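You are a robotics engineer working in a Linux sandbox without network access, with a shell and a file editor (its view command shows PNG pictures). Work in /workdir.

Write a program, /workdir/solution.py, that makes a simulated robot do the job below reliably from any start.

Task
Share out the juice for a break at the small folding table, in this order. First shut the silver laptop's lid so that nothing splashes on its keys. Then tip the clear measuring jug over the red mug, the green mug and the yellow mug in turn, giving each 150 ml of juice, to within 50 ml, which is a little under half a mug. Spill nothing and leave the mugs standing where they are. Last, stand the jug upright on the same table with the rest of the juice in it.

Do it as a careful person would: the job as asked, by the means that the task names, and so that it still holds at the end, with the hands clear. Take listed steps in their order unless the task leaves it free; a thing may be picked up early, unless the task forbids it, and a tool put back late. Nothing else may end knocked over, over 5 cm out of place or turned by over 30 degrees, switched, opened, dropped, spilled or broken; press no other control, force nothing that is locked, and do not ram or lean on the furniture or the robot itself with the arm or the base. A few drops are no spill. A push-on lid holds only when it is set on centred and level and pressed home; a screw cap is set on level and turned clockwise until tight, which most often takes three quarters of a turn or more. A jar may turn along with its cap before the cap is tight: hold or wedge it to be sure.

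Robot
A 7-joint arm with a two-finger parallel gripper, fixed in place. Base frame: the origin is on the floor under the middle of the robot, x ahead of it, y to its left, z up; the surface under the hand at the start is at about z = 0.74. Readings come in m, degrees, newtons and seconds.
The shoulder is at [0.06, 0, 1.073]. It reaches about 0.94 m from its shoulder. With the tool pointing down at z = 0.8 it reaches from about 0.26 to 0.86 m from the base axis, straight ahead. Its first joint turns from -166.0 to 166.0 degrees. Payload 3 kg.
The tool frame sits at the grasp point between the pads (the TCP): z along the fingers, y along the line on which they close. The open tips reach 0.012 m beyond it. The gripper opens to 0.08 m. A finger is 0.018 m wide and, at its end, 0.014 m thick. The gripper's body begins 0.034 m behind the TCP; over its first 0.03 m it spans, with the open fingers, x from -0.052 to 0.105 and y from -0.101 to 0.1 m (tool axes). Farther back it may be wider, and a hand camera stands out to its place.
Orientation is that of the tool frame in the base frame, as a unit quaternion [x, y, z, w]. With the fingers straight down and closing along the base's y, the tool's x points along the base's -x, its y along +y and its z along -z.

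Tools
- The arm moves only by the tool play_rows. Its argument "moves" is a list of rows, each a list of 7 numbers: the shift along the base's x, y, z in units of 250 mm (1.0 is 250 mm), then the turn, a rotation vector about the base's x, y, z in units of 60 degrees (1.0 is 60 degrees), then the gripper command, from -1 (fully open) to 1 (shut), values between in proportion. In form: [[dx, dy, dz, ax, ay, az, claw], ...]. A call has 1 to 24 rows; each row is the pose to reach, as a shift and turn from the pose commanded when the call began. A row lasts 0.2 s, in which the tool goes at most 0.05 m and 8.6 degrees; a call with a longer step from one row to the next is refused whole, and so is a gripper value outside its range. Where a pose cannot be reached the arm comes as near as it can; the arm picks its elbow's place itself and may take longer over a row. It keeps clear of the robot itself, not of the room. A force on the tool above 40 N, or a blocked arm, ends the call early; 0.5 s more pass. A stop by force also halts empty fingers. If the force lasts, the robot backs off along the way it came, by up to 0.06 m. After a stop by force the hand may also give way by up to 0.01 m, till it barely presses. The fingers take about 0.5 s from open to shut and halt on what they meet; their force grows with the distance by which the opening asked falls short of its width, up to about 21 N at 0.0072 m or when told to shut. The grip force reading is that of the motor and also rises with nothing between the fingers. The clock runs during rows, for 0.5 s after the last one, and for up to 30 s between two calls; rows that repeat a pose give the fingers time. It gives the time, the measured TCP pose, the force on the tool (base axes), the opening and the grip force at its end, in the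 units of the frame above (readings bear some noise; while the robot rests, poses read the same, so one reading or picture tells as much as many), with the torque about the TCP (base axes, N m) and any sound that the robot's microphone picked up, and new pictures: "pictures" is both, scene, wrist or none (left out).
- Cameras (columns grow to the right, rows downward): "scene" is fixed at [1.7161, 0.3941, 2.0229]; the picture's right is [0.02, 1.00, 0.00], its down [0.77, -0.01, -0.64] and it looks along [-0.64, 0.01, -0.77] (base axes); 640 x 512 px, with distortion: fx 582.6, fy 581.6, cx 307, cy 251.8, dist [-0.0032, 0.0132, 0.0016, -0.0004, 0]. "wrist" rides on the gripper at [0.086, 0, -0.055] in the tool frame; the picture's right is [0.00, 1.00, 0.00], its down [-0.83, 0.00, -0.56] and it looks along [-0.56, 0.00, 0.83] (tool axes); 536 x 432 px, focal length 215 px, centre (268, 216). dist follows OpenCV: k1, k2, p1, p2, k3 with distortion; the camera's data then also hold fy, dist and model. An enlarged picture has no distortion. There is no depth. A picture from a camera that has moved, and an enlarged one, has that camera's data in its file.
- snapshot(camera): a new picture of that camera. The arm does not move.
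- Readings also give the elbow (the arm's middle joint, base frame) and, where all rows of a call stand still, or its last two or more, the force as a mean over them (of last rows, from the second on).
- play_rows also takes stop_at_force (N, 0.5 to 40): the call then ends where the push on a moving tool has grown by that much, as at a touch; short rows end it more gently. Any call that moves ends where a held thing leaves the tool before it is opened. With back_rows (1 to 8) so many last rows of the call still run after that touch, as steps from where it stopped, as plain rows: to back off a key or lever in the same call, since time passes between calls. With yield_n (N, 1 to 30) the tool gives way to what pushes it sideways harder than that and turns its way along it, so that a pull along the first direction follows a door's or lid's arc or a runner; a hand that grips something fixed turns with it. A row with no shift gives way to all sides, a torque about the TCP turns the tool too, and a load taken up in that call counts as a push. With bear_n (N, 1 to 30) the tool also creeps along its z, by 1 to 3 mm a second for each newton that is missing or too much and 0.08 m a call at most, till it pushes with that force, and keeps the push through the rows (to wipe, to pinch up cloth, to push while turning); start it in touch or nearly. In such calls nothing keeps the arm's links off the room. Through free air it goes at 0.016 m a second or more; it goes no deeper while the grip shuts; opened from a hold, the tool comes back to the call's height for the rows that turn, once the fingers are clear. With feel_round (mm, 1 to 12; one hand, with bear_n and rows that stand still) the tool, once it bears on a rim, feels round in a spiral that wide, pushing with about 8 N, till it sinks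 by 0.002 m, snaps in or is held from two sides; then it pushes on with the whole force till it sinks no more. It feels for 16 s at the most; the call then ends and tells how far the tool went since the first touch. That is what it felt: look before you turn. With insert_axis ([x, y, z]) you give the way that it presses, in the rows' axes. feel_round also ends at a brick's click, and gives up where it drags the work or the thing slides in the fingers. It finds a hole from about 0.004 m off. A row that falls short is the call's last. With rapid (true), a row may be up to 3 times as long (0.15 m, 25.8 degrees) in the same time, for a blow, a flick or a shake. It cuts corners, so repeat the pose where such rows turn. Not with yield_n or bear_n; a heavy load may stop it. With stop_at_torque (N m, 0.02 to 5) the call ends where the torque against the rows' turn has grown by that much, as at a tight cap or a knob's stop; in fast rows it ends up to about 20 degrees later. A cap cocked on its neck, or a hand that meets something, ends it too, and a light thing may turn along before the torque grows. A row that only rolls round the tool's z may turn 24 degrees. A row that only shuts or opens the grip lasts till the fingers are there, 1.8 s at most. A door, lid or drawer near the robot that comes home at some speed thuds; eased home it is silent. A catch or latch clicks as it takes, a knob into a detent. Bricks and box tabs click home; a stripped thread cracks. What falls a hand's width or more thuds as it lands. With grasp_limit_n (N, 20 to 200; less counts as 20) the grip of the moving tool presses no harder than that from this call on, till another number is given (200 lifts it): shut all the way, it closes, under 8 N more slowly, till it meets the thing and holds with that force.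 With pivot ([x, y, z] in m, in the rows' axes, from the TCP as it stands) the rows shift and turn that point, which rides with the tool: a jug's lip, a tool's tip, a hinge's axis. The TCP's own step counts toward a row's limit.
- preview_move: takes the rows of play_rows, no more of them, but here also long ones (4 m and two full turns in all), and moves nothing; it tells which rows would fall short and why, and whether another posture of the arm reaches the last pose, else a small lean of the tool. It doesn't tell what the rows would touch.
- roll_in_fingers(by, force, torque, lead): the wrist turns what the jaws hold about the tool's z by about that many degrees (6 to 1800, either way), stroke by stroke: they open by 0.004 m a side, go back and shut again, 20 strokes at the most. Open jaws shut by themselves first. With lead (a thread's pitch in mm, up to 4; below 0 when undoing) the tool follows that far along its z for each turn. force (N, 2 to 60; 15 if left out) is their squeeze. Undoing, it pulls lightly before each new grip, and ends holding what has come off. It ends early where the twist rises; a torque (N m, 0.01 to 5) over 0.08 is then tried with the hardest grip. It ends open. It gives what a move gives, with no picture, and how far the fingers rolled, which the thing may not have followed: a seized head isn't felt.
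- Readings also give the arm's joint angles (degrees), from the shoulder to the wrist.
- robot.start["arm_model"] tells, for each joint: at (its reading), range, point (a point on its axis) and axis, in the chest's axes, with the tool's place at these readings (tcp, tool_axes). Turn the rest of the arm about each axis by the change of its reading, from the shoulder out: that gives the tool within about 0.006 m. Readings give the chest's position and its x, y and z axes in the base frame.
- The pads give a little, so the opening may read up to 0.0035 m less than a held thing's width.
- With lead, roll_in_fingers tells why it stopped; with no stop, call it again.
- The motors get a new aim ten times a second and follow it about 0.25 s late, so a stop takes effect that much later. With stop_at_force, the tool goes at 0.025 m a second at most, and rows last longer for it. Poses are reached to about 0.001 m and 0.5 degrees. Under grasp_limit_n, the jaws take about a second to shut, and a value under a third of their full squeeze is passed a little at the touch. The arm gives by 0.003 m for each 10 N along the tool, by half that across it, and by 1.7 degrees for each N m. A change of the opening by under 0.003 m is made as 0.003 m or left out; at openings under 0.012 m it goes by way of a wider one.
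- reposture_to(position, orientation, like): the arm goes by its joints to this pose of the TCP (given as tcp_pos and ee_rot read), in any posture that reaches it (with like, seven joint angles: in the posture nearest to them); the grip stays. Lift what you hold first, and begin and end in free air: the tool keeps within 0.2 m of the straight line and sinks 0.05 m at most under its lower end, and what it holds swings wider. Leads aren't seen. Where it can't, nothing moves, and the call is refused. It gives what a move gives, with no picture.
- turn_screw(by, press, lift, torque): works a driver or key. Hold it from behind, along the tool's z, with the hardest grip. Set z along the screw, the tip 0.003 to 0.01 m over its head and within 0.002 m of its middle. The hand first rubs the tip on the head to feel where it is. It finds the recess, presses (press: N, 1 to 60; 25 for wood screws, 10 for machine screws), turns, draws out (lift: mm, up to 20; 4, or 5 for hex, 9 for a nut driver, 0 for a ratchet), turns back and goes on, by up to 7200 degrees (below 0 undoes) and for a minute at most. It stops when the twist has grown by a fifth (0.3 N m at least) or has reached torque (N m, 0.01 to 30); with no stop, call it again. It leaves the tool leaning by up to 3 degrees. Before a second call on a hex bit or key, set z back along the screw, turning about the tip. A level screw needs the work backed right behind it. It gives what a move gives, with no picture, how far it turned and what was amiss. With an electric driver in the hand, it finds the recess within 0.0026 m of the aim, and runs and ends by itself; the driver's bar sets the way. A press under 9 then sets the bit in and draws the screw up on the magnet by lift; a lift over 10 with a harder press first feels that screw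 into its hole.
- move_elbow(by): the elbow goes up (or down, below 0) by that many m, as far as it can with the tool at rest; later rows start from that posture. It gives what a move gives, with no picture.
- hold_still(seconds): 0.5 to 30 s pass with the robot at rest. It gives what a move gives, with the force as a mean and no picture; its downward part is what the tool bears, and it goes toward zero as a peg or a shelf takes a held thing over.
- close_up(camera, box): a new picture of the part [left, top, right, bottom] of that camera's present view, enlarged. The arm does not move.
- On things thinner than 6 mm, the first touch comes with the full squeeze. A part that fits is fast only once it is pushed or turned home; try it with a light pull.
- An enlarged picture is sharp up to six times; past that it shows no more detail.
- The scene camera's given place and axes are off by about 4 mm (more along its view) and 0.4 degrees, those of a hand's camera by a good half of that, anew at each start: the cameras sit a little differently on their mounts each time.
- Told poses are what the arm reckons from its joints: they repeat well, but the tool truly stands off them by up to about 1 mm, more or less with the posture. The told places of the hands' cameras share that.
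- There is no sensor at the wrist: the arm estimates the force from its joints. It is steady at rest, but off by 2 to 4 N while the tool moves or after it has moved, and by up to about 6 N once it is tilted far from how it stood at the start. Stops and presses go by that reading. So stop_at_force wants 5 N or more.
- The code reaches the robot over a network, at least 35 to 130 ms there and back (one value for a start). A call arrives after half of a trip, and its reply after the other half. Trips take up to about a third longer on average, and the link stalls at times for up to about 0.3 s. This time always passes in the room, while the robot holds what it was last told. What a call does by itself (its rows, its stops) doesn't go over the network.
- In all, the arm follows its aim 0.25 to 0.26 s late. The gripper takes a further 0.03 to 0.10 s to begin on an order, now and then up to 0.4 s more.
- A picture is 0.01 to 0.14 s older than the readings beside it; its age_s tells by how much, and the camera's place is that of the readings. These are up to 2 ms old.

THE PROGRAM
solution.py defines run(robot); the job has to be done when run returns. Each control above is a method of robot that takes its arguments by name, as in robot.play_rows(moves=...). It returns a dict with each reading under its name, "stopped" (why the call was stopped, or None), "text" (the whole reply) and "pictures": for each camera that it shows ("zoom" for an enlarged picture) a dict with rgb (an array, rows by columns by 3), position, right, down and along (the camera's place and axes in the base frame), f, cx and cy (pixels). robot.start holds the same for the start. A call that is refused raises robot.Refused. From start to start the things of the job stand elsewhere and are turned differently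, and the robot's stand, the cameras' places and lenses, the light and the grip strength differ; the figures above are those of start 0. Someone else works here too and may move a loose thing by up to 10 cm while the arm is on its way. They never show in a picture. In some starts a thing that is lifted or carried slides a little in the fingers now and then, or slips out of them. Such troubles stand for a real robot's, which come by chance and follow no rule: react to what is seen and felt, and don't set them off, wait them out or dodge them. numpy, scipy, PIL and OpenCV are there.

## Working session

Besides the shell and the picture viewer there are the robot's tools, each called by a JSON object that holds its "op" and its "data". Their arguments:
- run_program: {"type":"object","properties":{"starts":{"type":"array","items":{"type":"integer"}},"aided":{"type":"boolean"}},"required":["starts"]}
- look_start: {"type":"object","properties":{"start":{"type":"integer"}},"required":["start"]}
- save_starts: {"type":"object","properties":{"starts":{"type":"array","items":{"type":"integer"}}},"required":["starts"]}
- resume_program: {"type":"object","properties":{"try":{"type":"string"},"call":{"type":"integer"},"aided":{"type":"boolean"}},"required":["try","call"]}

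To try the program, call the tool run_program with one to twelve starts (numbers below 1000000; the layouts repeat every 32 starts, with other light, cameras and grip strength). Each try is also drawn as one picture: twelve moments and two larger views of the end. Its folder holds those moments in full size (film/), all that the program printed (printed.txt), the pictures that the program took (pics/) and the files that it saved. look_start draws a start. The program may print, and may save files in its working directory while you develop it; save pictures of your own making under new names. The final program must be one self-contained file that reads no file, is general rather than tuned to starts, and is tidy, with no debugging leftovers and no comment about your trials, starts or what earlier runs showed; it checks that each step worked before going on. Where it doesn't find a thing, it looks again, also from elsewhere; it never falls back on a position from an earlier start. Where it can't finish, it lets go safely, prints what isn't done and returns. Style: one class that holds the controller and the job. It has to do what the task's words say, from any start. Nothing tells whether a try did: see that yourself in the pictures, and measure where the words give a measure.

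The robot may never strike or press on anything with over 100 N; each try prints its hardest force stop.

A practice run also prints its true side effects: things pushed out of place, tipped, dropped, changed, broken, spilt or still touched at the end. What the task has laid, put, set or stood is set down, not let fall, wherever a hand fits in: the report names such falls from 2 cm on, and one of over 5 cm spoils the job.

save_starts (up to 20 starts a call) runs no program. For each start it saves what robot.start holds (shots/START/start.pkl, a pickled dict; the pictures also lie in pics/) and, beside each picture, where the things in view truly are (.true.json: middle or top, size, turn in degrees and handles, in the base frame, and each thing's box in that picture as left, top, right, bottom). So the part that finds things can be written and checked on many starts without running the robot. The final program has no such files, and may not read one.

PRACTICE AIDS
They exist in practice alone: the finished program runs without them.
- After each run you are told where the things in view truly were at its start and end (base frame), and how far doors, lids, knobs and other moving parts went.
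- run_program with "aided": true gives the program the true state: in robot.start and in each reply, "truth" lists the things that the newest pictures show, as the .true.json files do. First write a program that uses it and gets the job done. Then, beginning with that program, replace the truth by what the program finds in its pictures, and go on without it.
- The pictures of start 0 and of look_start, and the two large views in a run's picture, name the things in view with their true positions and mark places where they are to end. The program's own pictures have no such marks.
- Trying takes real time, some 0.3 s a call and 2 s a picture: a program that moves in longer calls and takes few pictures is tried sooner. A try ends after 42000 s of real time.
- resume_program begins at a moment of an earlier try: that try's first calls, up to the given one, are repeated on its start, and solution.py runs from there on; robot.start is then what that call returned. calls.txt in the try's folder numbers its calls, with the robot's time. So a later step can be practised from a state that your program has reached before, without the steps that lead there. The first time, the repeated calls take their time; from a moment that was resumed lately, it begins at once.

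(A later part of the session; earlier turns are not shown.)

```bash
cd /workdir; cat src/b_arm.py; cat build.py dev.py
```

```text
    # ------------------------------------------------------------------ the arm's model

    def read_arm_model(self, start):
        model = start["arm_model"]
        chest = shift(start["chest position"])
        chest[:3, :3] = np.array(start["chest axes"]).T
        tool = shift(model["tcp"])
        tool[:3, :3] = np.array(model["tool_axes"]).T
        self.model_tool = chest @ tool
        self.model_joints = np.radians(model["at"])
        self.joint_points = place(chest, np.array(model["point"]))
        self.joint_axes = unit(np.array(model["axis"]) @ chest[:3, :3].T)
        self.joint_limits = np.radians(model["range"])
        self.joint_limits[3, 0] = max(self.joint_limits[3, 0], np.radians(36))  # a straight arm
        self.shoulder = self.joint_points[0] * [1, 1, 0]

    def joints(self):
        return np.radians(self.reading["joint angles"])

    def measured_pose(self):
        pose = shift(self.reading["tcp_pos"])
        pose[:3, :3] = Rotation.from_quat(self.reading["ee_rot"]).as_matrix()
        return pose

    def forward(self, joints):
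        """Tool poses and Jacobians for postures (n, 7)."""
        frame = shift(np.zeros((len(joints), 3)))
        points, axes = [], []
        for i, (point, axis) in enumerate(zip(self.joint_points, self.joint_axes)):
            points.append(frame[:, :3, :3] @ point + frame[:, :3, 3])
            axes.append(frame[:, :3, :3] @ axis)
            step = turn(axis, joints[:, i] - self.model_joints[i])
            step[:, :3, 3] = point - step[:, :3, :3] @ point
            frame = frame @ step
        tool = frame @ self.model_tool
        points, axes = np.stack(points, 1), np.stack(axes, 1)
        linear = np.cross(axes, tool[:, None, :3, 3] - points)
        return tool, np.concatenate([linear, 0.3 * axes], -1).swapaxes(1, 2)

    def solve(self, goals, joints, rounds):
        """Postures near the given ones for these tool poses, and how far they fall short."""
        low, high = self.joint_limits.T
        for left in range(rounds, -1, -1):
            tool, jac = self.forward(joints)
            sines = np.cross(tool[:, :3, :3], goals[:, :3, :3], axis=1).sum(-1) / 2
            error = np.concatenate([goals[:, :3, 3] - tool[:, :3, 3], 0.3 * sines], -1)
            if not left:
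                return joints, np.linalg.norm(error, axis=-1)
            inverse = jac.swapaxes(1, 2) @ np.linalg.inv(jac @ jac.swapaxes(1, 2) + 2e-4 * np.eye(6))
            wish = 0.3 * (np.clip(joints, low + 0.3, high - 0.3) - joints)
            wish[:, 2] -= 0.15 * joints[:, 2]
            wish *= left > 1
            step = wish + (inverse @ (error[..., None] - jac @ wish[..., None]))[..., 0]
            step /= np.maximum(1, np.abs(step).max(-1, keepdims=True) / 0.3)
            joints = np.clip(joints + step, low, high)

    def posture_for(self, goals):
        """Elbow-up postures for tool poses that point roughly down."""
        joints = np.tile(np.radians([0.0, 20, 0, 105, 0, 55, 0]), (len(goals), 1))
        joints[:, 0] = bearing(goals[:, :3, 3] - self.shoulder)
        roll = bearing(self.forward(joints)[0][:, :3, 0]) - bearing(goals[:, :3, 0])
        middle = self.joint_limits[6].mean()
        joints[:, 6] = middle + wrap(roll - middle)
        return self.solve(goals, joints, 12)[0]

    def strain(self, paths, joints):
        """How hard paths (n, m, 4, 4) are on the arm from these postures; inf if it cannot."""
        postures, short = [], []
        for goals in paths.swapaxes(0, 1):
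            joints, error = self.solve(goals, joints, 4)
            postures.append(joints)
            short.append(error)
        postures = np.array(postures)
        room = np.minimum(postures - self.joint_limits[:, 0], self.joint_limits[:, 1] - postures)
        room = np.degrees(room.min(0))
        travel = np.abs(np.diff(postures, axis=0)).max(-1).sum(0)
        cost = 3 * (np.maximum(0, 1 - room / 30) ** 2).sum(-1) + 0.3 * travel
        return np.where((np.max(short, 0) < 0.002) & (room.min(-1) > 3), cost, np.inf)

    # ------------------------------------------------------------------ what is in the way

    def floor(self, points, margin, snug=None):
        """The height of whatever stands within a margin of these points.

        The body of the mug named by snug, which has just been measured, gets a smaller one.
        """
        height = np.zeros(points.shape[:-1])
        for thing, foot in self.places.items():
            offsets = (points - foot)[..., :2]
            distance = np.linalg.norm(offsets, axis=-1)
            if thing == "jug":
                own = JUG_HEIGHT * (distance < HANDLE_SPINE[:, 0].max() + margin) * (self.hold is None)
            else:
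                gaps = self.handle_gaps.get(thing, np.zeros(len(ROUND)))
                gap = gaps[np.rint(bearing(offsets) / (2 * np.pi) * len(ROUND)).astype(int) % len(ROUND)]
                handle = (distance < MUG_HANDLE_REACH + margin) & (distance * gap < 0.007 + margin)
                body = distance < MUG_RADIUS + (0.004 if thing == snug else margin)
                own = np.maximum(MUG_HEIGHT * body, MUG_HANDLE_TOP * handle)
            height = np.maximum(height, own)
        return self.table + height

    def over_laptop(self, points, margin):
        """Whether these points lie over the shut laptop or within a margin of it."""
        x, y, yaw, _ = self.laptop
        local = place(turn(UP, -yaw), points - [x, y, 0]) - LAPTOP_DEPTH / 2 * X
        return (np.abs(local[..., :2]) < np.array([LAPTOP_DEPTH / 2, LAPTOP_HALF_WIDTH]) + margin).all(-1)

    def trespass(self, poses):
        """A cost for paths whose hand or jug leaves the room known to be free; inf if too far.

        That room is what lies near the things on the table and between them and the robot.
        """
        balls = HAND
        if self.hold is not None:
            ends = place(self.hold, np.array([[0, 0, 0.02], [0, 0, 0.125]]))
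            balls = np.r_[HAND, np.c_[ends, [0.06, 0.07]]]
        centres = place(poses, balls[:, :3])[..., :2]
        known = np.array([self.shoulder, *self.on_table, *self.places.values()])[:, :2]
        corners = known[ConvexHull(known, qhull_options="QJ").vertices]
        sides = np.roll(corners, -1, 0) - corners
        offsets = centres[..., None, :] - corners
        along = np.clip((offsets * sides).sum(-1) / ((sides * sides).sum(-1) + 1e-12), 0, 1)
        outside = (offsets[..., 0] * sides[:, 1] > offsets[..., 1] * sides[:, 0]).any(-1)
        beyond = np.linalg.norm(offsets - along[..., None] * sides, axis=-1).min(-1) * outside
        beyond = (beyond + balls[:, 3]).max((-1, -2))
        to_base = (np.linalg.norm(centres - self.shoulder[:2], axis=-1) - balls[:, 3]).min((-1, -2))
        cost = np.maximum(0, (beyond - 0.14) / 0.08) ** 2 + np.maximum(0, (0.22 - to_base) / 0.06) ** 2
        return np.where((beyond < ROOM_AROUND) & (to_base > 0.15), cost, np.inf)

    # ------------------------------------------------------------------ moving

    def rows_for(self, poses):
        moves = np.c_[(poses[:, :3, 3] - self.aim[:3, 3]) / 0.25,
                      np.degrees(twist(self.aim, poses)) / 60, np.full(len(poses), self.claw)]
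        return moves.tolist()

    def play(self, poses, **options):
        """Pass through these poses, one a row. Returns why the arm stopped early, or None."""
        for first in range(0, len(poses), ROWS):
            part = poses[first:first + ROWS]
            self.reading = self.robot.play_rows(moves=self.rows_for(part), **options)
            if self.reading["stopped"]:
                self.aim = self.measured_pose()
                return self.reading["stopped"]
            self.aim = part[-1]
        return None

    def glide(self, path, pace=None, **options):
        """Go through the poses of a path, starting and ending softly. Returns as play does."""
        pace = pace or (BRISK if self.hold is None else GENTLE)
        path = np.concatenate([[self.aim], np.reshape(path, (-1, 4, 4))])
        shifts, twists = np.diff(path[:, :3, 3], axis=0), twist(path[:-1], path[1:])
        rows = np.maximum(np.linalg.norm(shifts, axis=-1) / pace[0],
                          np.linalg.norm(twists, axis=-1) / pace[1]) + 1e-6
        marks = np.r_[0, np.cumsum(rows)]
        calls = int(np.ceil(marks[-1] / ROWS))
        count = max(3, int(np.ceil(marks[-1] / calls)))
        for call in range(calls):
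            at = (call + ease(np.arange(1, count + 1) / count)) / calls * marks[-1]
            index = np.clip(np.searchsorted(marks, at) - 1, 0, len(rows) - 1)
            poses = between(path[index], path[index + 1], (at - marks[index]) / rows[index])
            stopped = self.play(poses, **options)
            if stopped:
                return stopped
        return None

    def move(self, path, pace=None):
        """Glide through what should be free air."""
        stopped = self.glide(path, pace)
        if stopped:
            raise RuntimeError(f"the arm {stopped}")

    def grip(self, claw):
        self.claw = claw
        self.play(np.array([self.aim] * 2))

    def reachable(self, path):
        """The arm's own word on whether it can go through these poses from where it is."""
        picks = np.unique(np.linspace(0, len(path) - 1, ROWS).round().astype(int))
        try:
            answer = self.robot.preview_move(moves=self.rows_for(path[picks]))
        except self.robot.Refused:
            return False
        return "would fall short" not in answer

    def route(self, goal):
        """A path to the goal that swings round the base and winds the wrist the way it can go."""
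        t = np.linspace(0, 1, 17)[1:]
        start, end = self.aim[:3, 3] - self.shoulder, goal[:3, 3] - self.shoulder
        swing = wrap(bearing(end) - bearing(start))
        radius = np.hypot(*start[:2]) * (1 - t) + np.hypot(*end[:2]) * t
        track = self.shoulder + radius[:, None] * heading(bearing(start) + swing * t)
        track[:, 2] = start[2] + (end[2] - start[2]) * ease(2 * t - (end[2] < start[2]))
        yaw = wrap(bearing(goal[:3, 0]) - bearing(self.aim[:3, 0]))
        lean = twist(self.aim, turn(UP, -yaw) @ goal)
        paths = np.array([turn(UP, (yaw + laps * 2 * np.pi) * t) @ turn(lean, t) @ self.aim
                          for laps in (0, -np.sign(yaw))])
        paths[:, :, :3, 3] = track
        cost = self.strain(paths, np.array([self.joints()] * 2))
        return paths[cost.argmin()] if np.isfinite(cost.min()) else None

    def go_to_best(self, paths, cost):
        """Go to the start of the cheapest of these paths that the arm can follow; its index."""
        for index in np.argsort(cost)[:12]:
            if not np.isfinite(cost[index]):
                break
            route = self.route(paths[index, 0])
            if route is not None and self.reachable(np.concatenate([route[1::2], paths[index, 1:]])):
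                self.move(route)
                return index
        return None

    def effort(self, paths):
        """The cost of getting to the start of each path and following it."""
        joints = self.posture_for(paths[:, 0])
        travel = np.abs(joints - self.joints()).max(-1)
        return self.strain(paths, joints) + self.trespass(paths) + 0.25 * travel

import sys
def source(parts=('a_head','b_arm','c_see','d_plan','e_job')): return ''.join(open(f'/workdir/src/{n}.py').read() for n in parts)
if __name__=='__main__':
    s=source()
    for extra in sys.argv[1:]: s+='\n\n'+open(extra).read()
    open('/workdir/solution.py','w').write(s)
# ---- development logging (not part of the final program)
import time as _time, pickle as _pickle
_log=open('log.txt','w')
def LOG(*a):
    print(*a,file=_log,flush=True)
class _Spy:
    def __init__(s,robot):
        s._r=robot; s.start=robot.start; s.Refused=robot.Refused; s.T={}; s.n=0; s.clock=0; s.note(robot.start)
    def note(s,o):
        s.clock=o.get('clock',s.clock)
        mugs=[t for t in o.get('truth',[]) if t['name']=='mug']
        for t in o.get('truth',[]):
            n=t['name']
            if n in('mug','measuring jug'):
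                a=np.radians(t['yaw']); f=np.r_[t['centre'][:2],t['foot_top_z'][0]]-(.015 if n!='mug' else .019)*heading(a)
                if n=='mug':
                    if len(mugs)==3: n=MUGS[[m is t for m in mugs].index(True)]
                    elif all(m in s.T for m in MUGS): n=min(MUGS,key=lambda m:np.linalg.norm(s.T[m][0]-f))
                    else: continue
                else: n='jug'
                if n in s.T and np.linalg.norm(s.T[n][0]-f)>.004 and (n!='jug' or max(f[2],s.T[n][0][2])<.7415): LOG(f'  !! MOVED {n} {s.T[n][0].round(3)} -> {f.round(3)} yaw {np.degrees(s.T[n][1]):.0f}->{t["yaw"]} at call {s.n} t={s.clock} tcp {s.tcp}')
                s.T[n]=(f,a,t)
            elif n=='laptop lid':
                if n in s.T and np.linalg.norm(np.array(s.T[n]['pivot'])-t['pivot'])>.004: LOG('  !! MOVED laptop',s.T[n]['pivot'],t['pivot'],s.n)
                s.T[n]=t
        s.tcp=o.get('tcp_pos',getattr(s,'tcp',None))
    def __getattr__(s,name):
        f=getattr(s._r,name)
        def g(**kw):
            s.n+=1; o=f(**kw); s.note(o)
            if name=='play_rows' and len(kw['moves'])==24 and 'jug' in s.T and s.T['jug'][2]['tilt']>25: LOG('  tilted',s.n,s.clock,s.T['jug'][2]['tilt'],o['wrist_force'],o['grip_width'])
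            if o.get('stopped'): LOG('  STOP',s.n,o['stopped'],o.get('wrist_force'))
            if 'would fall short' in o: LOG('  short',s.n,o['would fall short'][:150])
            for l in o.get('text','').split('\n'):
                if l.startswith('heard'): LOG('  ',s.n,l)
            return o
        return g
def _fmt(v):
    if isinstance(v,dict): return 'pic'
    if isinstance(v,(tuple,list)): return '('+', '.join(_fmt(x) for x in v)+')'
    if isinstance(v,np.ndarray): return str(v.round(4).tolist()) if v.size<=6 else f'arr{v.shape}'
    if isinstance(v,(float,np.floating)): return f'{v:.4f}'
    return 'fn' if callable(v) else str(v)
def _err(J,n):
    T=J.robot.T
    if n not in T or n not in J.places: return ''
    g=J.handle_gaps.get(n); h=J.jug_handle if n=='jug' else None
    if g is not None: return f' ERR {n} {((J.places[n]-T[n][0])*1e3).round(1).tolist()} handlegap {np.degrees(g[int(round(np.degrees(T[n][1])/5))%72]):.0f} n{(g<.01).sum()}'
    return f' ERR {n} {((J.places[n]-T[n][0])*1e3).round(1).tolist()} handle {"-" if h is None else round(np.degrees(wrap(h-T[n][1])),1)}'
def _hold(J,h):
    if h is None: return 'None'
    p=np.linalg.inv(h)[:3,3]; j=J.measured_pose()@h; t=J.robot.T.get('jug')
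    c=place(j,np.array([[.015,0,.0725]]))[0]
    up=j[2,:3]
    return f'tcp_in_jug {(p*1e3).round(1).tolist()} up_in_jug {np.degrees(up[:2]).round(2).tolist()}'+(f' centre_err {((c-t[2]["centre"])*1e3).round(1).tolist()} true tilt {t[2]["tilt"]} yawerr {np.degrees(wrap(bearing(j[:3,0])-t[1])):.1f}' if t else '')
def _trace(name):
    f=getattr(JuiceRound,name)
    def g(J,*a,**k):
        t0=_time.process_time(); x=''
        try: r=f(J,*a,**k)
        except RuntimeError as e: LOG(f'[{J.robot.n} {J.robot.clock}] {name} RAISED {e}'); raise
        if name=='measure_mug': x=_err(J,a[0])
        if name=='measure_jug': x=_err(J,'jug')+f' juice {J.juice}'
        if name=='survey': x=f' table {J.table:.4f}'+_err(J,'jug')
        if name=='measure_hold': x=' '+_hold(J,J.hold)+f" w {J.reading['grip_width']}"
        if name=='fit_held_jug': x=' '+_hold(J,np.linalg.inv(J.measured_pose())@r[0])
        if name=='jug_is_there': x=f' juice {J.juice:.0f}'
        if name=='take_stock': x=f' served {J.served} juice {J.juice:.0f} bias {J.tilt_bias:.2f}'
        if name=='pour': x=f' {J.last_pour} juice {J.juice:.0f} bias {J.tilt_bias:.2f} real {_time.ctime()[11:19]}'
        if name=='stand_jug': x=_err(J,'jug')
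        if name=='grip': x=f" w {J.reading['grip_width']} F {J.reading['wrist_force']}"
        if name in('refine_laptops',) and 'laptop lid' in J.robot.T:
            t=J.robot.T['laptop lid']; d=np.array(t['handles'][0])-t['pivot']
            x=f' ERR {((r[0][:2]-t["pivot"][:2])*1e3).round(1).tolist()} yaw {np.degrees(wrap(r[0][2]-bearing(d))):.1f} angle {np.degrees(r[0][3]):.1f}/{t["now"]}'
        if name=='seen_hold' and r[0] is not None:
            a0,a1=J.measured_pose()@r[0],J.aim@J.hold
            x=f' tilt seen {np.degrees(np.arccos(a0[2,2])):.2f} planned {np.degrees(np.arccos(min(1,a1[2,2]))):.2f} arm {np.degrees(np.arccos(min(1,(J.measured_pose()@J.hold)[2,2]))):.2f} lip {((place(a0,LIP[None])-place(a1,LIP[None]))[0]*1e3).round(1).tolist()}'
        LOG(f'[{J.robot.n} {J.robot.clock}] {name}{_fmt(a)[:110]} -> {_fmt(r)}{x} ({_time.process_time()-t0:.1f}s)'); return r
    setattr(JuiceRound,name,g)
for _n in 'survey measure_mug fit_mug mug_content measure_jug fit_juice fit_jug_handle refine_laptops shut_laptop jug_is_there measure_hold seen_hold moved_mugs take_stock recover put_jug_back fit_held_jug grip pick_up_jug pour serve stand_jug'.split(): _trace(_n)
def _extra(J):
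    if J.hold is not None or 'truth' not in J.robot.start: return
    J.claw=OPEN
    for m in MUGS:
        LOG('extra',m,J.robot.n); J.look_at(J.places[m],.045,.25,.2,0); p=J.close_up(J.places[m]+.06*UP,.075); f=J.fit_mug(m,p,J.places[m])
        if f is not None: J.mug_content(p,f)
def run(robot):
    import traceback
    t0=_time.time(); LOG('real start',_time.ctime())
    J=JuiceRound(_Spy(robot)); LOG('mount',J.mount_error.round(4),'gains',J.gains)
    try:
        J.run(); _extra(J)
    except Exception: LOG(traceback.format_exc()); print('CRASH',traceback.format_exc()[-300:])
    LOG('real',_time.time()-t0,_time.ctime())
```

```bash
cd /workdir; sed -n 1,220p src/c_see.py
```

```text
    # ------------------------------------------------------------------ taking pictures

    @staticmethod
    def white_balance(pic):
        """Colour gains that make the pale things in a picture grey."""
        rgb = pic["rgb"].reshape(-1, 3).astype(float)
        high, low = rgb.max(1), rgb.min(1)
        pale = rgb[(high > 140) & (high < 250) & (low > 0.65 * high)]
        if len(pale) < 500:
            return np.ones(3)
        tint = np.median(pale, 0)
        return tint.mean() / tint

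    @staticmethod
    def carried(pic, pose):
        """A camera's data after the camera has been moved by a pose."""
        axes = {key: pose[:3, :3] @ pic[key] for key in ("right", "down", "along")}
        return {**pic, **axes, "position": pose[:3, :3] @ pic["position"] + pose[:3, 3]}

    def developed(self, pic, camera):
        """The picture with its true viewpoint, balanced colours and their HSV form."""
        colour = (pic["rgb"] * self.gains[camera] / 255).astype(np.float32)
        hsv = cv2.cvtColor(cv2.GaussianBlur(colour, (0, 0), 0.7), cv2.COLOR_RGB2HSV)
        hsv[..., 0] = (hsv[..., 0] + 90) % 360 - 90
        position = pic["position"] + (camera == "wrist") * self.mount_error @ camera_axes(pic)
        return {**pic, "position": position, "colour": colour, "hsv": hsv}

    def fit_mount(self, pic):
        """How far the hand camera sits off its told place, in its axes, from the open fingers."""
        edges = np.r_[FINGER_EDGES, FINGER_EDGES * [1, -1, 1]]
        along = np.linspace(0.1, 0.9, 8)[:, None]
        errors = grid(*[np.arange(-0.0075, 0.008, 0.0015)] * 2, np.arange(-0.012, 0.0125, 0.0015))
        for spread, step, keep in ((2, 0.0006, 20), (0, 0.0002, 5)):
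            def score(x, maps=self.edge_maps(pic, spread, 0.02)):
                start, end = np.split(project(pic, edges - (x @ camera_axes(pic))[:, None, None]), 2, 2)
                return self.edge_support(maps, start + along * (end - start), end - start).mean((1, 2))

            errors, support = self.climb(score, errors[np.argsort(-score(errors))[:keep]], [step] * 3)
        return errors[0] * (support[0] > 0.45)

    def snapshot(self, camera):
        pic = self.developed(self.robot.snapshot(camera=camera)["pictures"][camera], camera)
        if camera == "scene":
            self.room_pictures.append(pic)
        return pic

    def close_up(self, centre, radius):
        """An enlarged picture from the hand of a ball round a point."""
        view = self.carried(self.hand_camera, self.measured_pose())
        pixels = project(view, centre + radius * np.r_[np.eye(3), -np.eye(3)])
        size = np.array(view["rgb"].shape[1::-1])
        low = np.clip(pixels.min(0), 0, size - 40)
        high = np.clip(pixels.max(0), low + 40, size)
        answer = self.robot.close_up(camera="wrist", box=[int(v) for v in (*low, *high)])
        return self.developed(answer["pictures"]["zoom"], "wrist")

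    def in_view(self, poses, points):
        """For each tool pose, whether the hand camera has all the points clear of the fingers."""
        pixels = project(self.hand_camera, place(np.linalg.inv(poses), points))
        fingers = project(self.hand_camera, np.array([0.012, 0, FINGER_TIP]))[1]
        return (within(self.hand_camera, pixels, 3) & (pixels[..., 1] < fingers)).all(-1)

    def look_at(self, foot, radius, height, back, side=0.0):
        """Bring the hand camera over a round patch of the table, nearer the robot and aside.

        Returns whether the arm found a way to do so.
        """
        outward = unit((foot - self.shoulder) * [1, 1, 0])
        ring = foot + radius * heading(np.linspace(0, 2 * np.pi, 12, endpoint=False))
        ring = np.r_[ring, ring + MUG_HEIGHT * UP]
        if self.hold is None:
            yaw, lean, nearer = (grid.ravel() for grid in np.meshgrid(
                np.radians(np.arange(-90, 91, 30)), np.radians([0, 12, 24]), [0, 0.05, 0.1, -0.05]))
            eyes = foot + height * UP + side * np.cross(UP, outward) - (back + nearer[:, None]) * outward
            poses = turn(np.cross(outward, UP), lean) @ hand_down(bearing(-outward) + yaw)
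            poses = shift(eyes) @ poses @ shift(-self.hand_camera["position"])
            cost = 30 * np.abs(nearer) + 0.3 * np.abs(yaw) + 20 * ~self.in_view(poses, ring)
        else:
            # The jug stays upright, and the patch is seen aslant, past the jug's handle.
            yaw, azimuth, distance = grid(np.radians(np.arange(0, 360, 15)), np.radians([25, 50]),
                                          (0.16, 0.11)).T
            eye = place(np.linalg.inv(self.hold), self.hand_camera["position"][None])[0]
            patch = eye * [1, 1, 0] + (distance + side)[:, None] * heading(-np.sign(eye[1]) * azimuth)
            rise = max(self.carry_height() - self.table, height - eye[2] - 0.05)
            poses = shift(foot + rise * UP) @ turn(UP, yaw) @ shift(-patch) @ np.linalg.inv(self.hold)
            cost = 20 * ~self.in_view(poses, ring) - 60 * distance
        return self.go_to_best(poses[:, None], cost + self.effort(poses[:, None])) is not None

    # ------------------------------------------------------------------ reading pictures

    @staticmethod
    def colour_mask(pic, name):
        low, high, saturation, brightness = COLOURS[name]
        hue, sat, value = np.moveaxis(pic["hsv"], -1, 0)
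        return ((hue > low) & (hue < high) & (sat > saturation) & (value > brightness)).astype("f4")

    @staticmethod
    def colourfulness(pic, name):
        """A smooth measure of how strongly each pixel has a colour."""
        red, green, blue = np.moveaxis(cv2.GaussianBlur(pic["colour"], (0, 0), 0.8), -1, 0)
        excess = {"red": red - green, "green": green - (red + blue) / 2,
                  "yellow": green - blue, "juice": red - (green + blue) / 2}[name]
        return excess / ((red + green + blue) / 3 + 0.08)

    @staticmethod
    def edge_maps(pic, spread, knee):
        """Edge strength (0 to 1) in twelve directions, widened by so many pixels."""
        image = cv2.GaussianBlur(np.log(pic["colour"] + 0.08), (0, 0), 0.8)
        dx, dy = (cv2.Sobel(image, -1, *order, scale=1 / 8) for order in ((1, 0), (0, 1)))
        busy = cv2.blur(np.minimum(np.sqrt((dx * dx + dy * dy).mean(-1)), 4 * knee), (21, 21))
        column, row = np.meshgrid(*[np.arange(-6.0, 7)] * 2)
        disc = cv2.getStructuringElement(cv2.MORPH_ELLIPSE, (2 * spread + 1,) * 2)
        maps = []
        for angle in np.arange(12) * np.pi / 12:
            c, s = float(np.cos(angle)), float(np.sin(angle))
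            line = np.exp(-(column * c + row * s) ** 2 / 18 - (row * c - column * s) ** 2 / 0.6)
            across = cv2.filter2D(dy * c - dx * s, -1, line / line.sum())
            along = cv2.filter2D(np.abs(dx * c + dy * s), -1, line / line.sum())
            strength = np.maximum(np.sqrt((across ** 2).mean(-1)) - along.mean(-1), 0)
            maps.append(cv2.dilate(strength / (strength + knee + busy), disc))
        return np.pad(np.array(maps), ((0, 0), (1, 1), (1, 1)))

    @staticmethod
    def edge_support(maps, pixels, directions):
        """The strength of edges that run through these pixels in these directions."""
        layer = np.rint(bearing(directions) * 12 / np.pi).astype(int) % 12
        column = np.clip(pixels[..., 0] + 1.5, 0, maps.shape[2] - 1).astype(int)
        row = np.clip(pixels[..., 1] + 1.5, 0, maps.shape[1] - 1).astype(int)
        return maps[layer, row, column]

    @staticmethod
    def fit_ring(ring, guess, slack, views, reaches):
        """Fit a level ring to the edge at which the views' images fall off outwards.

        ring(x) gives its points in the order of ROUND. Returns x and the share that was found.
        """
        guess = np.array(guess, float)
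        best, share = guess, 0.0
        for reach in reaches:
            marks = []
            for pic, image in views:
                points = ring(best)
                pixels = project(pic, points)
                along = unit(np.roll(pixels, -1, 0) - np.roll(pixels, 1, 0))
                normals = along[:, ::-1] * [1, -1]
                normals *= (normals * (project(pic, points + 0.001 * ROUND) - pixels)).sum(-1)[:, None]
                steps = np.linspace(-reach, reach, 41)
                lines = pixels[:, None] + 1000 * steps[:, None] * normals[:, None]
                fall = -gaussian_filter1d(sample(image, lines), 1.0, axis=1, order=1, mode="nearest")
                edges = lines[np.arange(len(lines)), fall.argmax(1)]
                sharp = fall.max(1) / (50 * reach) > 0.015
                marks.append((pic, edges, normals / (normals ** 2).sum(-1, keepdims=True),
                              sharp & within(pic, lines).all(1)))

            def misfit(x, marks=marks):
                """Distances in mm from the ring to the edges, and from the guess in slacks."""
                parts = [((project(pic, ring(x)) - edges) * normals).sum(-1)[used]
                         for pic, edges, normals, used in marks]
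                return np.concatenate(parts + [(x - guess) / slack])

            fit = least_squares(misfit, best, x_scale=slack, loss="cauchy", f_scale=150 * reach, max_nfev=20)
            best = fit.x
            share = (np.abs(fit.fun[:-len(best)]) < 0.8).sum() / (len(ROUND) * len(views))
        return best, share

    @staticmethod
    def climb(score, guesses, steps, rounds=12):
        """Improve each of some guesses by random steps. Returns them and their scores, best first."""
        rng, guesses = np.random.default_rng(0), guesses.copy()
        scores = score(guesses)
        for _ in range(rounds):
            trials = guesses[:, None] + rng.normal(size=(len(guesses), 24, len(steps))) * steps
            tried = score(trials.reshape(-1, len(steps))).reshape(len(guesses), -1)
            better = tried.max(1) > scores
            guesses[better] = trials[better, tried.argmax(1)[better]]
            scores = np.maximum(scores, tried.max(1))
        order = np.argsort(-scores)
        return guesses[order], scores[order]

    def spot(self, thing, pics, centre, span):
        """The likeliest places of a mug or the jug within a span of a point, the best first."""
        radius, heights, hollow = MUG_RADIUS, (0.02, 0.045, 0.07), MUG_HEIGHT
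        if thing == "jug":
            radius, heights, hollow = JUG_BORE, (0.012, 0.03, 0.048), JUG_HEIGHT + 0.06
        steps = np.arange(-span, span, 0.008)
        feet = np.stack(np.meshgrid(centre[0] + steps, centre[1] + steps, self.table), -1)[:, :, 0]
        scores = []
        for pic in pics:
            mask = self.colour_mask(pic, "juice" if thing == "jug" else thing)
            facing = bearing(pic["position"] - feet)

            def cover(spots):
                return np.mean([sample(mask, project(pic, feet + r * heading(facing + a) + z * UP))
                                for r, a, z in spots], 0)

            wall = cover(itertools.product([radius], (-1.1, -0.5, 0, 0.5, 1.1), heights))
            sides = [cover(itertools.product([radius + 0.02], [a], heights)) for a in (-1.6, 1.6)]
            front = cover(itertools.product([radius + 0.02], (-0.7, 0, 0.7), [0]))
            above = cover(itertools.product([0.02], (2.2, 3.1, 4.1), [hollow]))
            scores.append(np.maximum(wall - 0.4 * (sum(sides) + front + above), 0))
        total, clearest = np.sum(scores, 0), np.max(scores, 0)
        total = cv2.GaussianBlur(total, (0, 0), 1.0)
        peaks = (total == cv2.dilate(total, np.ones((11, 11)))) & (clearest > 0.35)
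        peaks &= np.linalg.norm((feet - self.shoulder)[..., :2], axis=-1) < 1.0
        return feet[peaks][np.argsort(-total[peaks])]

    # ------------------------------------------------------------------ the mugs

    def fit_mug(self, mug, pic, near):
        """The foot of a mug near a point, from the glaze ring on its rim; None if not there."""
        image = self.colourfulness(pic, mug)
        mask = cv2.GaussianBlur(self.colour_mask(pic, mug), (0, 0), 1.5)
        steps = np.arange(-0.03, 0.031, 0.0015)
        rims = near + MUG_HEIGHT * UP + grid(steps, steps, np.arange(-0.02, 0.021, 0.005))
        outer, inner = (sample(mask, project(pic, rims[:, None] + radius * ROUND[::2]))
                        for radius in (MUG_GLAZE_RING + 0.001, MUG_GLAZE_RING - 0.0018))
        score = (outer - inner).mean(-1)
        if score.max() < 0.2:
            return None
        rim, share = self.fit_ring(lambda x: x + MUG_GLAZE_RING * ROUND, rims[score.argmax()],
```

```bash
cd /workdir; sed -n 221,440p src/c_see.py
```

```text
                                   np.full(3, 0.01), [(pic, -image)], (0.003, 0.0015))
        return rim - MUG_HEIGHT * UP if share > 0.5 else None

    def mug_handle(self, mug, pic, foot):
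        """The angles from each of ROUND to where a mug's handle may be; zeros if it is not seen."""
        arc = ((0.05, 0.079), (0.058, 0.077), (0.066, 0.071), (0.071, 0.061))
        points = np.array([foot + r * ROUND + z * UP for r, z in arc])
        rays = points - pic["position"]
        behind = [np.linalg.norm((points + rays * (foot[2] + z - points[..., 2:]) / rays[..., 2:]
                                  - foot)[..., :2], axis=-1) for z in np.linspace(0, MUG_HEIGHT, 12)]
        free = np.min(behind, 0) > MUG_RADIUS + 0.003
        hits = (sample(self.colour_mask(pic, mug), project(pic, points)) * free).sum(0)
        score = hits / np.maximum(free.sum(0), 2)
        possible = (score >= 0.75 * score.max()) | (score.max() < 0.7)
        return np.abs(wrap(bearing(ROUND)[:, None] - bearing(ROUND[possible]))).min(1)

    def moved_mugs(self):
        """The mugs whose colour the room's camera now shows where it has not shown it before."""
        earlier, pic = list(self.room_pictures), self.snapshot("scene")
        moved = set()
        for mug in MUGS:
            fresh = self.colour_mask(pic, mug) > np.max([self.colour_mask(old, mug) for old in earlier], 0)
            rows, columns = np.nonzero(cv2.erode(fresh.astype("u1"), np.ones((4, 4))))
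            middle = self.places[mug] + MUG_HEIGHT / 2 * UP
            reach = 0.16 * pic["f"] / np.linalg.norm(middle - pic["position"])
            if (np.linalg.norm(np.c_[columns, rows] - project(pic, middle), axis=-1) < reach).any():
                moved.add(mug)
        return moved

    def mug_content(self, pic, foot):
        """The juice in a mug, from where its surface meets the white wall; None if unclear."""
        levels = np.arange(MUG_FLOOR, MUG_HEIGHT - 0.004, 0.00025)[:, None, None]
        edge = foot + mug_bore(levels) * ROUND + levels * UP
        rays = pic["position"] - edge
        at_rim = edge + rays * (MUG_HEIGHT - levels) / rays[..., 2:]
        seen = np.linalg.norm((at_rim - foot)[..., :2], axis=-1) < MUG_BORE[1] - 0.002
        count = np.maximum(seen.sum(-1), 12)
        image, mask = self.colourfulness(pic, "juice"), self.colour_mask(pic, "juice in a mug")
        inside, outside = (sample(image, project(pic, edge + step * ROUND)) for step in (-0.0005, 0.0005))
        contrast = (np.minimum(inside - outside, 0.5) * seen).sum(-1) / count
        filled = (sample(mask, project(pic, edge - 0.003 * ROUND)) * seen).sum(-1) / count
        best = np.argmax(contrast * (filled > 0.5))
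        if filled[best] > 0.5 and contrast[best] > 0.05:
            return float(mug_volume(levels[best, 0, 0]))
        return 0.0 if filled[0] < 0.3 and seen[0].sum() > 12 else None

    # ------------------------------------------------------------------ the jug

    def fit_juice(self, pics, near):
        """The foot of the upright jug beside a point and the juice in it; None if it is not there."""
        def ring(x, more=0.0):
            return (x + near[2] * UP)[..., None, :] + (jug_bore(x[..., 2]) + more)[..., None, None] * ROUND

        steps = np.arange(-0.032, 0.033, 0.004)
        surfaces = grid(near[0] + steps, near[1] + steps, np.arange(0.008, 0.125, 0.006))
        views, score = [], 0
        for pic in pics:
            mask = cv2.GaussianBlur(self.colour_mask(pic, "juice"), (0, 0), 1.0)
            image = np.clip(self.colourfulness(pic, "juice"), 0, 0.7) * (0.5 + 0.5 * mask)
            inside, outside = (sample(image, project(pic, ring(surfaces, more)[:, ::3]))
                               for more in (-0.003, 0.003))
            score = score + np.clip(inside - outside, -0.1, 0.2).mean(-1) / len(pics)
            views.append((pic, image))
        if score.max() < 0.05:
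            return None
        x, share = self.fit_ring(ring, surfaces[score.argmax()], np.full(3, 0.01), views, (0.005, 0.002))
        return (np.r_[x[:2], near[2]], jug_volume(x[2])) if share > 0.4 else None

    @staticmethod
    def jug_outline(jugs, pic):
        """Pixels and directions of the edges of rim, handle, wall and foot for poses of the jug."""
        eye = place(np.linalg.inv(jugs), pic["position"][None])

        def wall(z, azimuth, depth=JUG_WALL):
            return (jug_bore(z, azimuth) + depth)[..., None] * heading(azimuth) + np.asarray(z)[..., None] * UP

        azimuth = np.pi + np.radians(np.r_[-170:-45:8, -42:43:3, 50:171:8]) + 0 * eye[..., 0]
        rim = [wall(JUG_HEIGHT, azimuth + step, JUG_WALL / 2) for step in (0, 0.01)]

        spine = np.insert(HANDLE_SPINE, 1, 0, axis=1)
        run = unit(np.gradient(spine, axis=0))
        deep, normal = np.cross(run, Y), unit(np.cross(run, spine - eye))
        a, b = HANDLE_HALF_WIDTH * normal[..., 1:2], HANDLE_HALF_DEPTH * (normal * deep).sum(-1, keepdims=True)
        offset = (HANDLE_HALF_WIDTH * a * Y + HANDLE_HALF_DEPTH * b * deep) / np.hypot(a, b)
        handle = [(spine + side * offset, spine + side * offset + 0.001 * run) for side in (1, -1)]

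        graze = np.arccos(np.minimum((jug_bore(eye[..., 2]) + JUG_WALL) / np.hypot(eye[..., 0], eye[..., 1]), 1))
        z = np.linspace(0.01, 0.1, 7)
        sides = [(wall(z, azimuth), wall(z + 0.001, azimuth))
                 for azimuth in (bearing(eye) + graze, bearing(eye) - graze)]
        azimuth = bearing(eye) + graze * np.linspace(-0.9, 0.9, 10)
        foot = wall(0.002, azimuth), wall(0.002, azimuth + 0.01)

        pixels, ahead = (project(pic, place(jugs, np.concatenate(parts, 1)))
                         for parts in zip(rim, *handle, *sides, foot))
        return pixels, ahead - pixels

    def jug_support(self, poses, pics, spread):
        """A function that tells how well the pictures' edges bear out the jug poses(x)."""
        maps = [self.edge_maps(pic, spread, 0.004) for pic in pics]

        def score(x):
            return np.mean([self.edge_support(edges, *self.jug_outline(poses(x), pic)).mean(-1)
                            for pic, edges in zip(pics, maps)], 0)
        return score

    def fit_jug_handle(self, pics, foot):
        """The jug's foot and the bearing of its handle, and that bearing's lead over others."""
        def poses(x):
            return shift(foot + x[:, :3]) @ turn(UP, x[:, 3])

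        steps = (-0.0012, 0, 0.0012)
        x = grid(steps, steps, (-0.003, 0, 0.003), np.radians(np.arange(0, 360, 1.5)))
        score = self.jug_support(poses, pics, 2)(x)
        best = x[score.argmax()]
        lead = score.max() - score[np.abs(wrap(x[:, 3] - best[3])) > 0.35].max()
        x = self.climb(self.jug_support(poses, pics, 1), x[np.argsort(-score)[:8]],
                       [0.0004, 0.0004, 0.0008, 0.006])[0][0]
        return foot + x[:3] * [1, 1, 0], x[3], lead

    def fit_held_jug(self, pic, jug, pivot):
        """The pose of a jug that may have turned and slid a little round a point, and its support."""
        def poses(x):
            return jug @ shift(pivot + x[:, 3:]) @ turn(x[:, :3]) @ shift(-pivot)

        pixels = self.jug_outline(jug[None], pic)[0][0]
        seen = within(pic, pixels, 15) & (pixels[:, 1] < project(self.hand_camera, PALM_EDGE)[1] - 15)
        x = grid(np.radians(np.arange(-12, 13, 3)), np.radians(np.arange(-6, 7, 2)), [0], [0],
                 np.arange(-0.004, 0.0041, 0.002), np.arange(-0.015, 0.0061, 0.003))
        likely = np.array([0.07, 0.07, 0.03, 0.002, 0.004, 0.008])
        for spread, step, keep in ((3, 0.12, 24), (1, 0.06, 12), (0, 0.03, 8)):
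            def score(x, maps=self.edge_maps(pic, spread, 0.004)):
                return (self.edge_support(maps, *self.jug_outline(poses(x), pic))[:, seen].mean(-1)
                        - 0.02 * np.log1p((x / likely) ** 2).sum(-1))

            x, scores = self.climb(score, x[np.argsort(-score(x))[:keep]], step * likely, 10)
        return poses(x[:3].mean(0, keepdims=True))[0], scores[0]

    # ------------------------------------------------------------------ the laptop

    @staticmethod
    def laptop_corners(laptops):
        """The corners (n, 8, 3) of the lid's face and of the base for (x, y, yaw, lid angle)."""
        x, y, yaw, angle = laptops.T
        angle = np.abs(angle)
        front, across = heading(yaw)[:, None], heading(yaw + np.pi / 2)[:, None]
        cos, sin = np.cos(angle)[:, None, None], np.sin(angle)[:, None, None]
        depth = LAPTOP_DEPTH * np.array([0, 1, 1, 0])[:, None]
        hinge = (np.stack([x, y, np.full_like(x, HINGE_HEIGHT)], -1)[:, None]
                 + LAPTOP_HALF_WIDTH * np.array([-1, -1, 1, 1])[:, None] * across)
        lid = hinge + depth * (cos * front + sin * UP) + LID_FACE * (cos * UP - sin * front)
        return np.concatenate([lid, hinge + depth * front], 1)

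    def laptop_support(self, laptops, pics, maps, count):
        """How well the pictures' edges bear out the lid's sides and the base's front."""
        corners = self.laptop_corners(laptops) + self.table * UP
        along = (np.arange(count)[:, None] + 0.5) / count
        total = 0
        for pic, edges in zip(pics, maps):
            pixels = project(pic, corners).astype("f4")
            start = pixels[:, [0, 1, 2, 3, 5], None]
            sides = pixels[:, [1, 2, 3, 0, 6], None] - start
            support = self.edge_support(edges, start + along.astype("f4") * sides, sides).mean(-1)
            support = np.sqrt(support * np.minimum(np.linalg.norm(sides[:, :, 0], axis=-1) / 30, 1))
            total = total + support @ [0.22, 0.22, 0.22, 0.22, 0.12]
        return total / len(pics)

    def lid_plainness(self, laptops, pics):
        """The share of each lid's face that looks like bare metal: smooth, grey and not dark."""
        lid = self.laptop_corners(laptops)[:, :4] + self.table * UP
        a, b = (grid.reshape(-1, 1) for grid in np.meshgrid(*[(0.17, 0.39, 0.61, 0.83)] * 2))
        points = lid[:, :1] + a * (lid[:, 1:2] - lid[:, :1]) + b * (lid[:, 3:] - lid[:, :1])
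        return np.mean([sample(self.plain_grey(pic), project(pic, points)).mean(-1) for pic in pics], 0)

    @staticmethod
    def plain_grey(pic):
        value = cv2.GaussianBlur(np.log(pic["hsv"][..., 2] + 0.08), (0, 0), 0.7)
        ripple = cv2.morphologyEx(value, cv2.MORPH_GRADIENT, np.ones((5, 5)))
        return ((ripple < 0.13) & (pic["hsv"][..., 1] < 0.27) & (pic["hsv"][..., 2] > 0.16)).astype("f4")

    def refine_laptops(self, laptops, pics, stages):
        """Climb from guesses of the laptop's pose. Returns the best pose and its score."""
        for spread, step, keep in stages:
            maps = [self.edge_maps(pic, spread, 0.015) for pic in pics]
            laptops, score = self.climb(lambda x, maps=maps: self.laptop_support(x, pics, maps, 14),
                                        laptops, step * np.array([1, 1, 5, 5]))
            score *= 0.5 + 0.5 * self.lid_plainness(laptops, pics)
            order = np.argsort(-score)[:keep]
            laptops, score = laptops[order], score[order]
        return np.r_[laptops[0, :3], abs(laptops[0, 3])], score[0]

    def search_laptop(self, pics, centre):
        """The laptop's pose anywhere near a point, and its score."""
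        steps = np.arange(-0.7, 0.7, 0.018)
        middles = np.stack(np.meshgrid(centre[0] + steps, centre[1] + steps, self.table + 0.07), -1)
        middles = middles.reshape(-1, 3)
        middles = middles[np.linalg.norm((middles - self.shoulder)[:, :2], axis=-1) < 1.15]
        plain = np.mean([sample(cv2.blur(self.plain_grey(pic), (15, 15)), project(pic, middles))
                         for pic in pics], 0)
        middles = middles[np.argsort(-plain)[:2000]]
        maps = [self.edge_maps(pic, 4, 0.015) for pic in pics]
        found, scores = [], []
        for yaw, angle in itertools.product(np.radians(np.arange(0, 360, 7.5)),
                                            np.radians(np.arange(4, 77, 12))):
            hinges = middles - 0.5 * LAPTOP_DEPTH * np.cos(angle) * heading(yaw)
            laptops = np.c_[hinges[:, :2], np.tile([yaw, angle], (len(hinges), 1))]
            score = self.laptop_support(laptops, pics, maps, 6)
            best = np.argsort(-score)[:12]
            found.append(laptops[best])
            scores.append(score[best])
        found = np.concatenate(found)
        score = np.concatenate(scores) * (0.5 + 0.5 * self.lid_plainness(found, pics))
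        return self.refine_laptops(found[np.argsort(-score)[:200]], pics,
                                   ((2, 0.006, 30), (1, 0.002, 1)))
```

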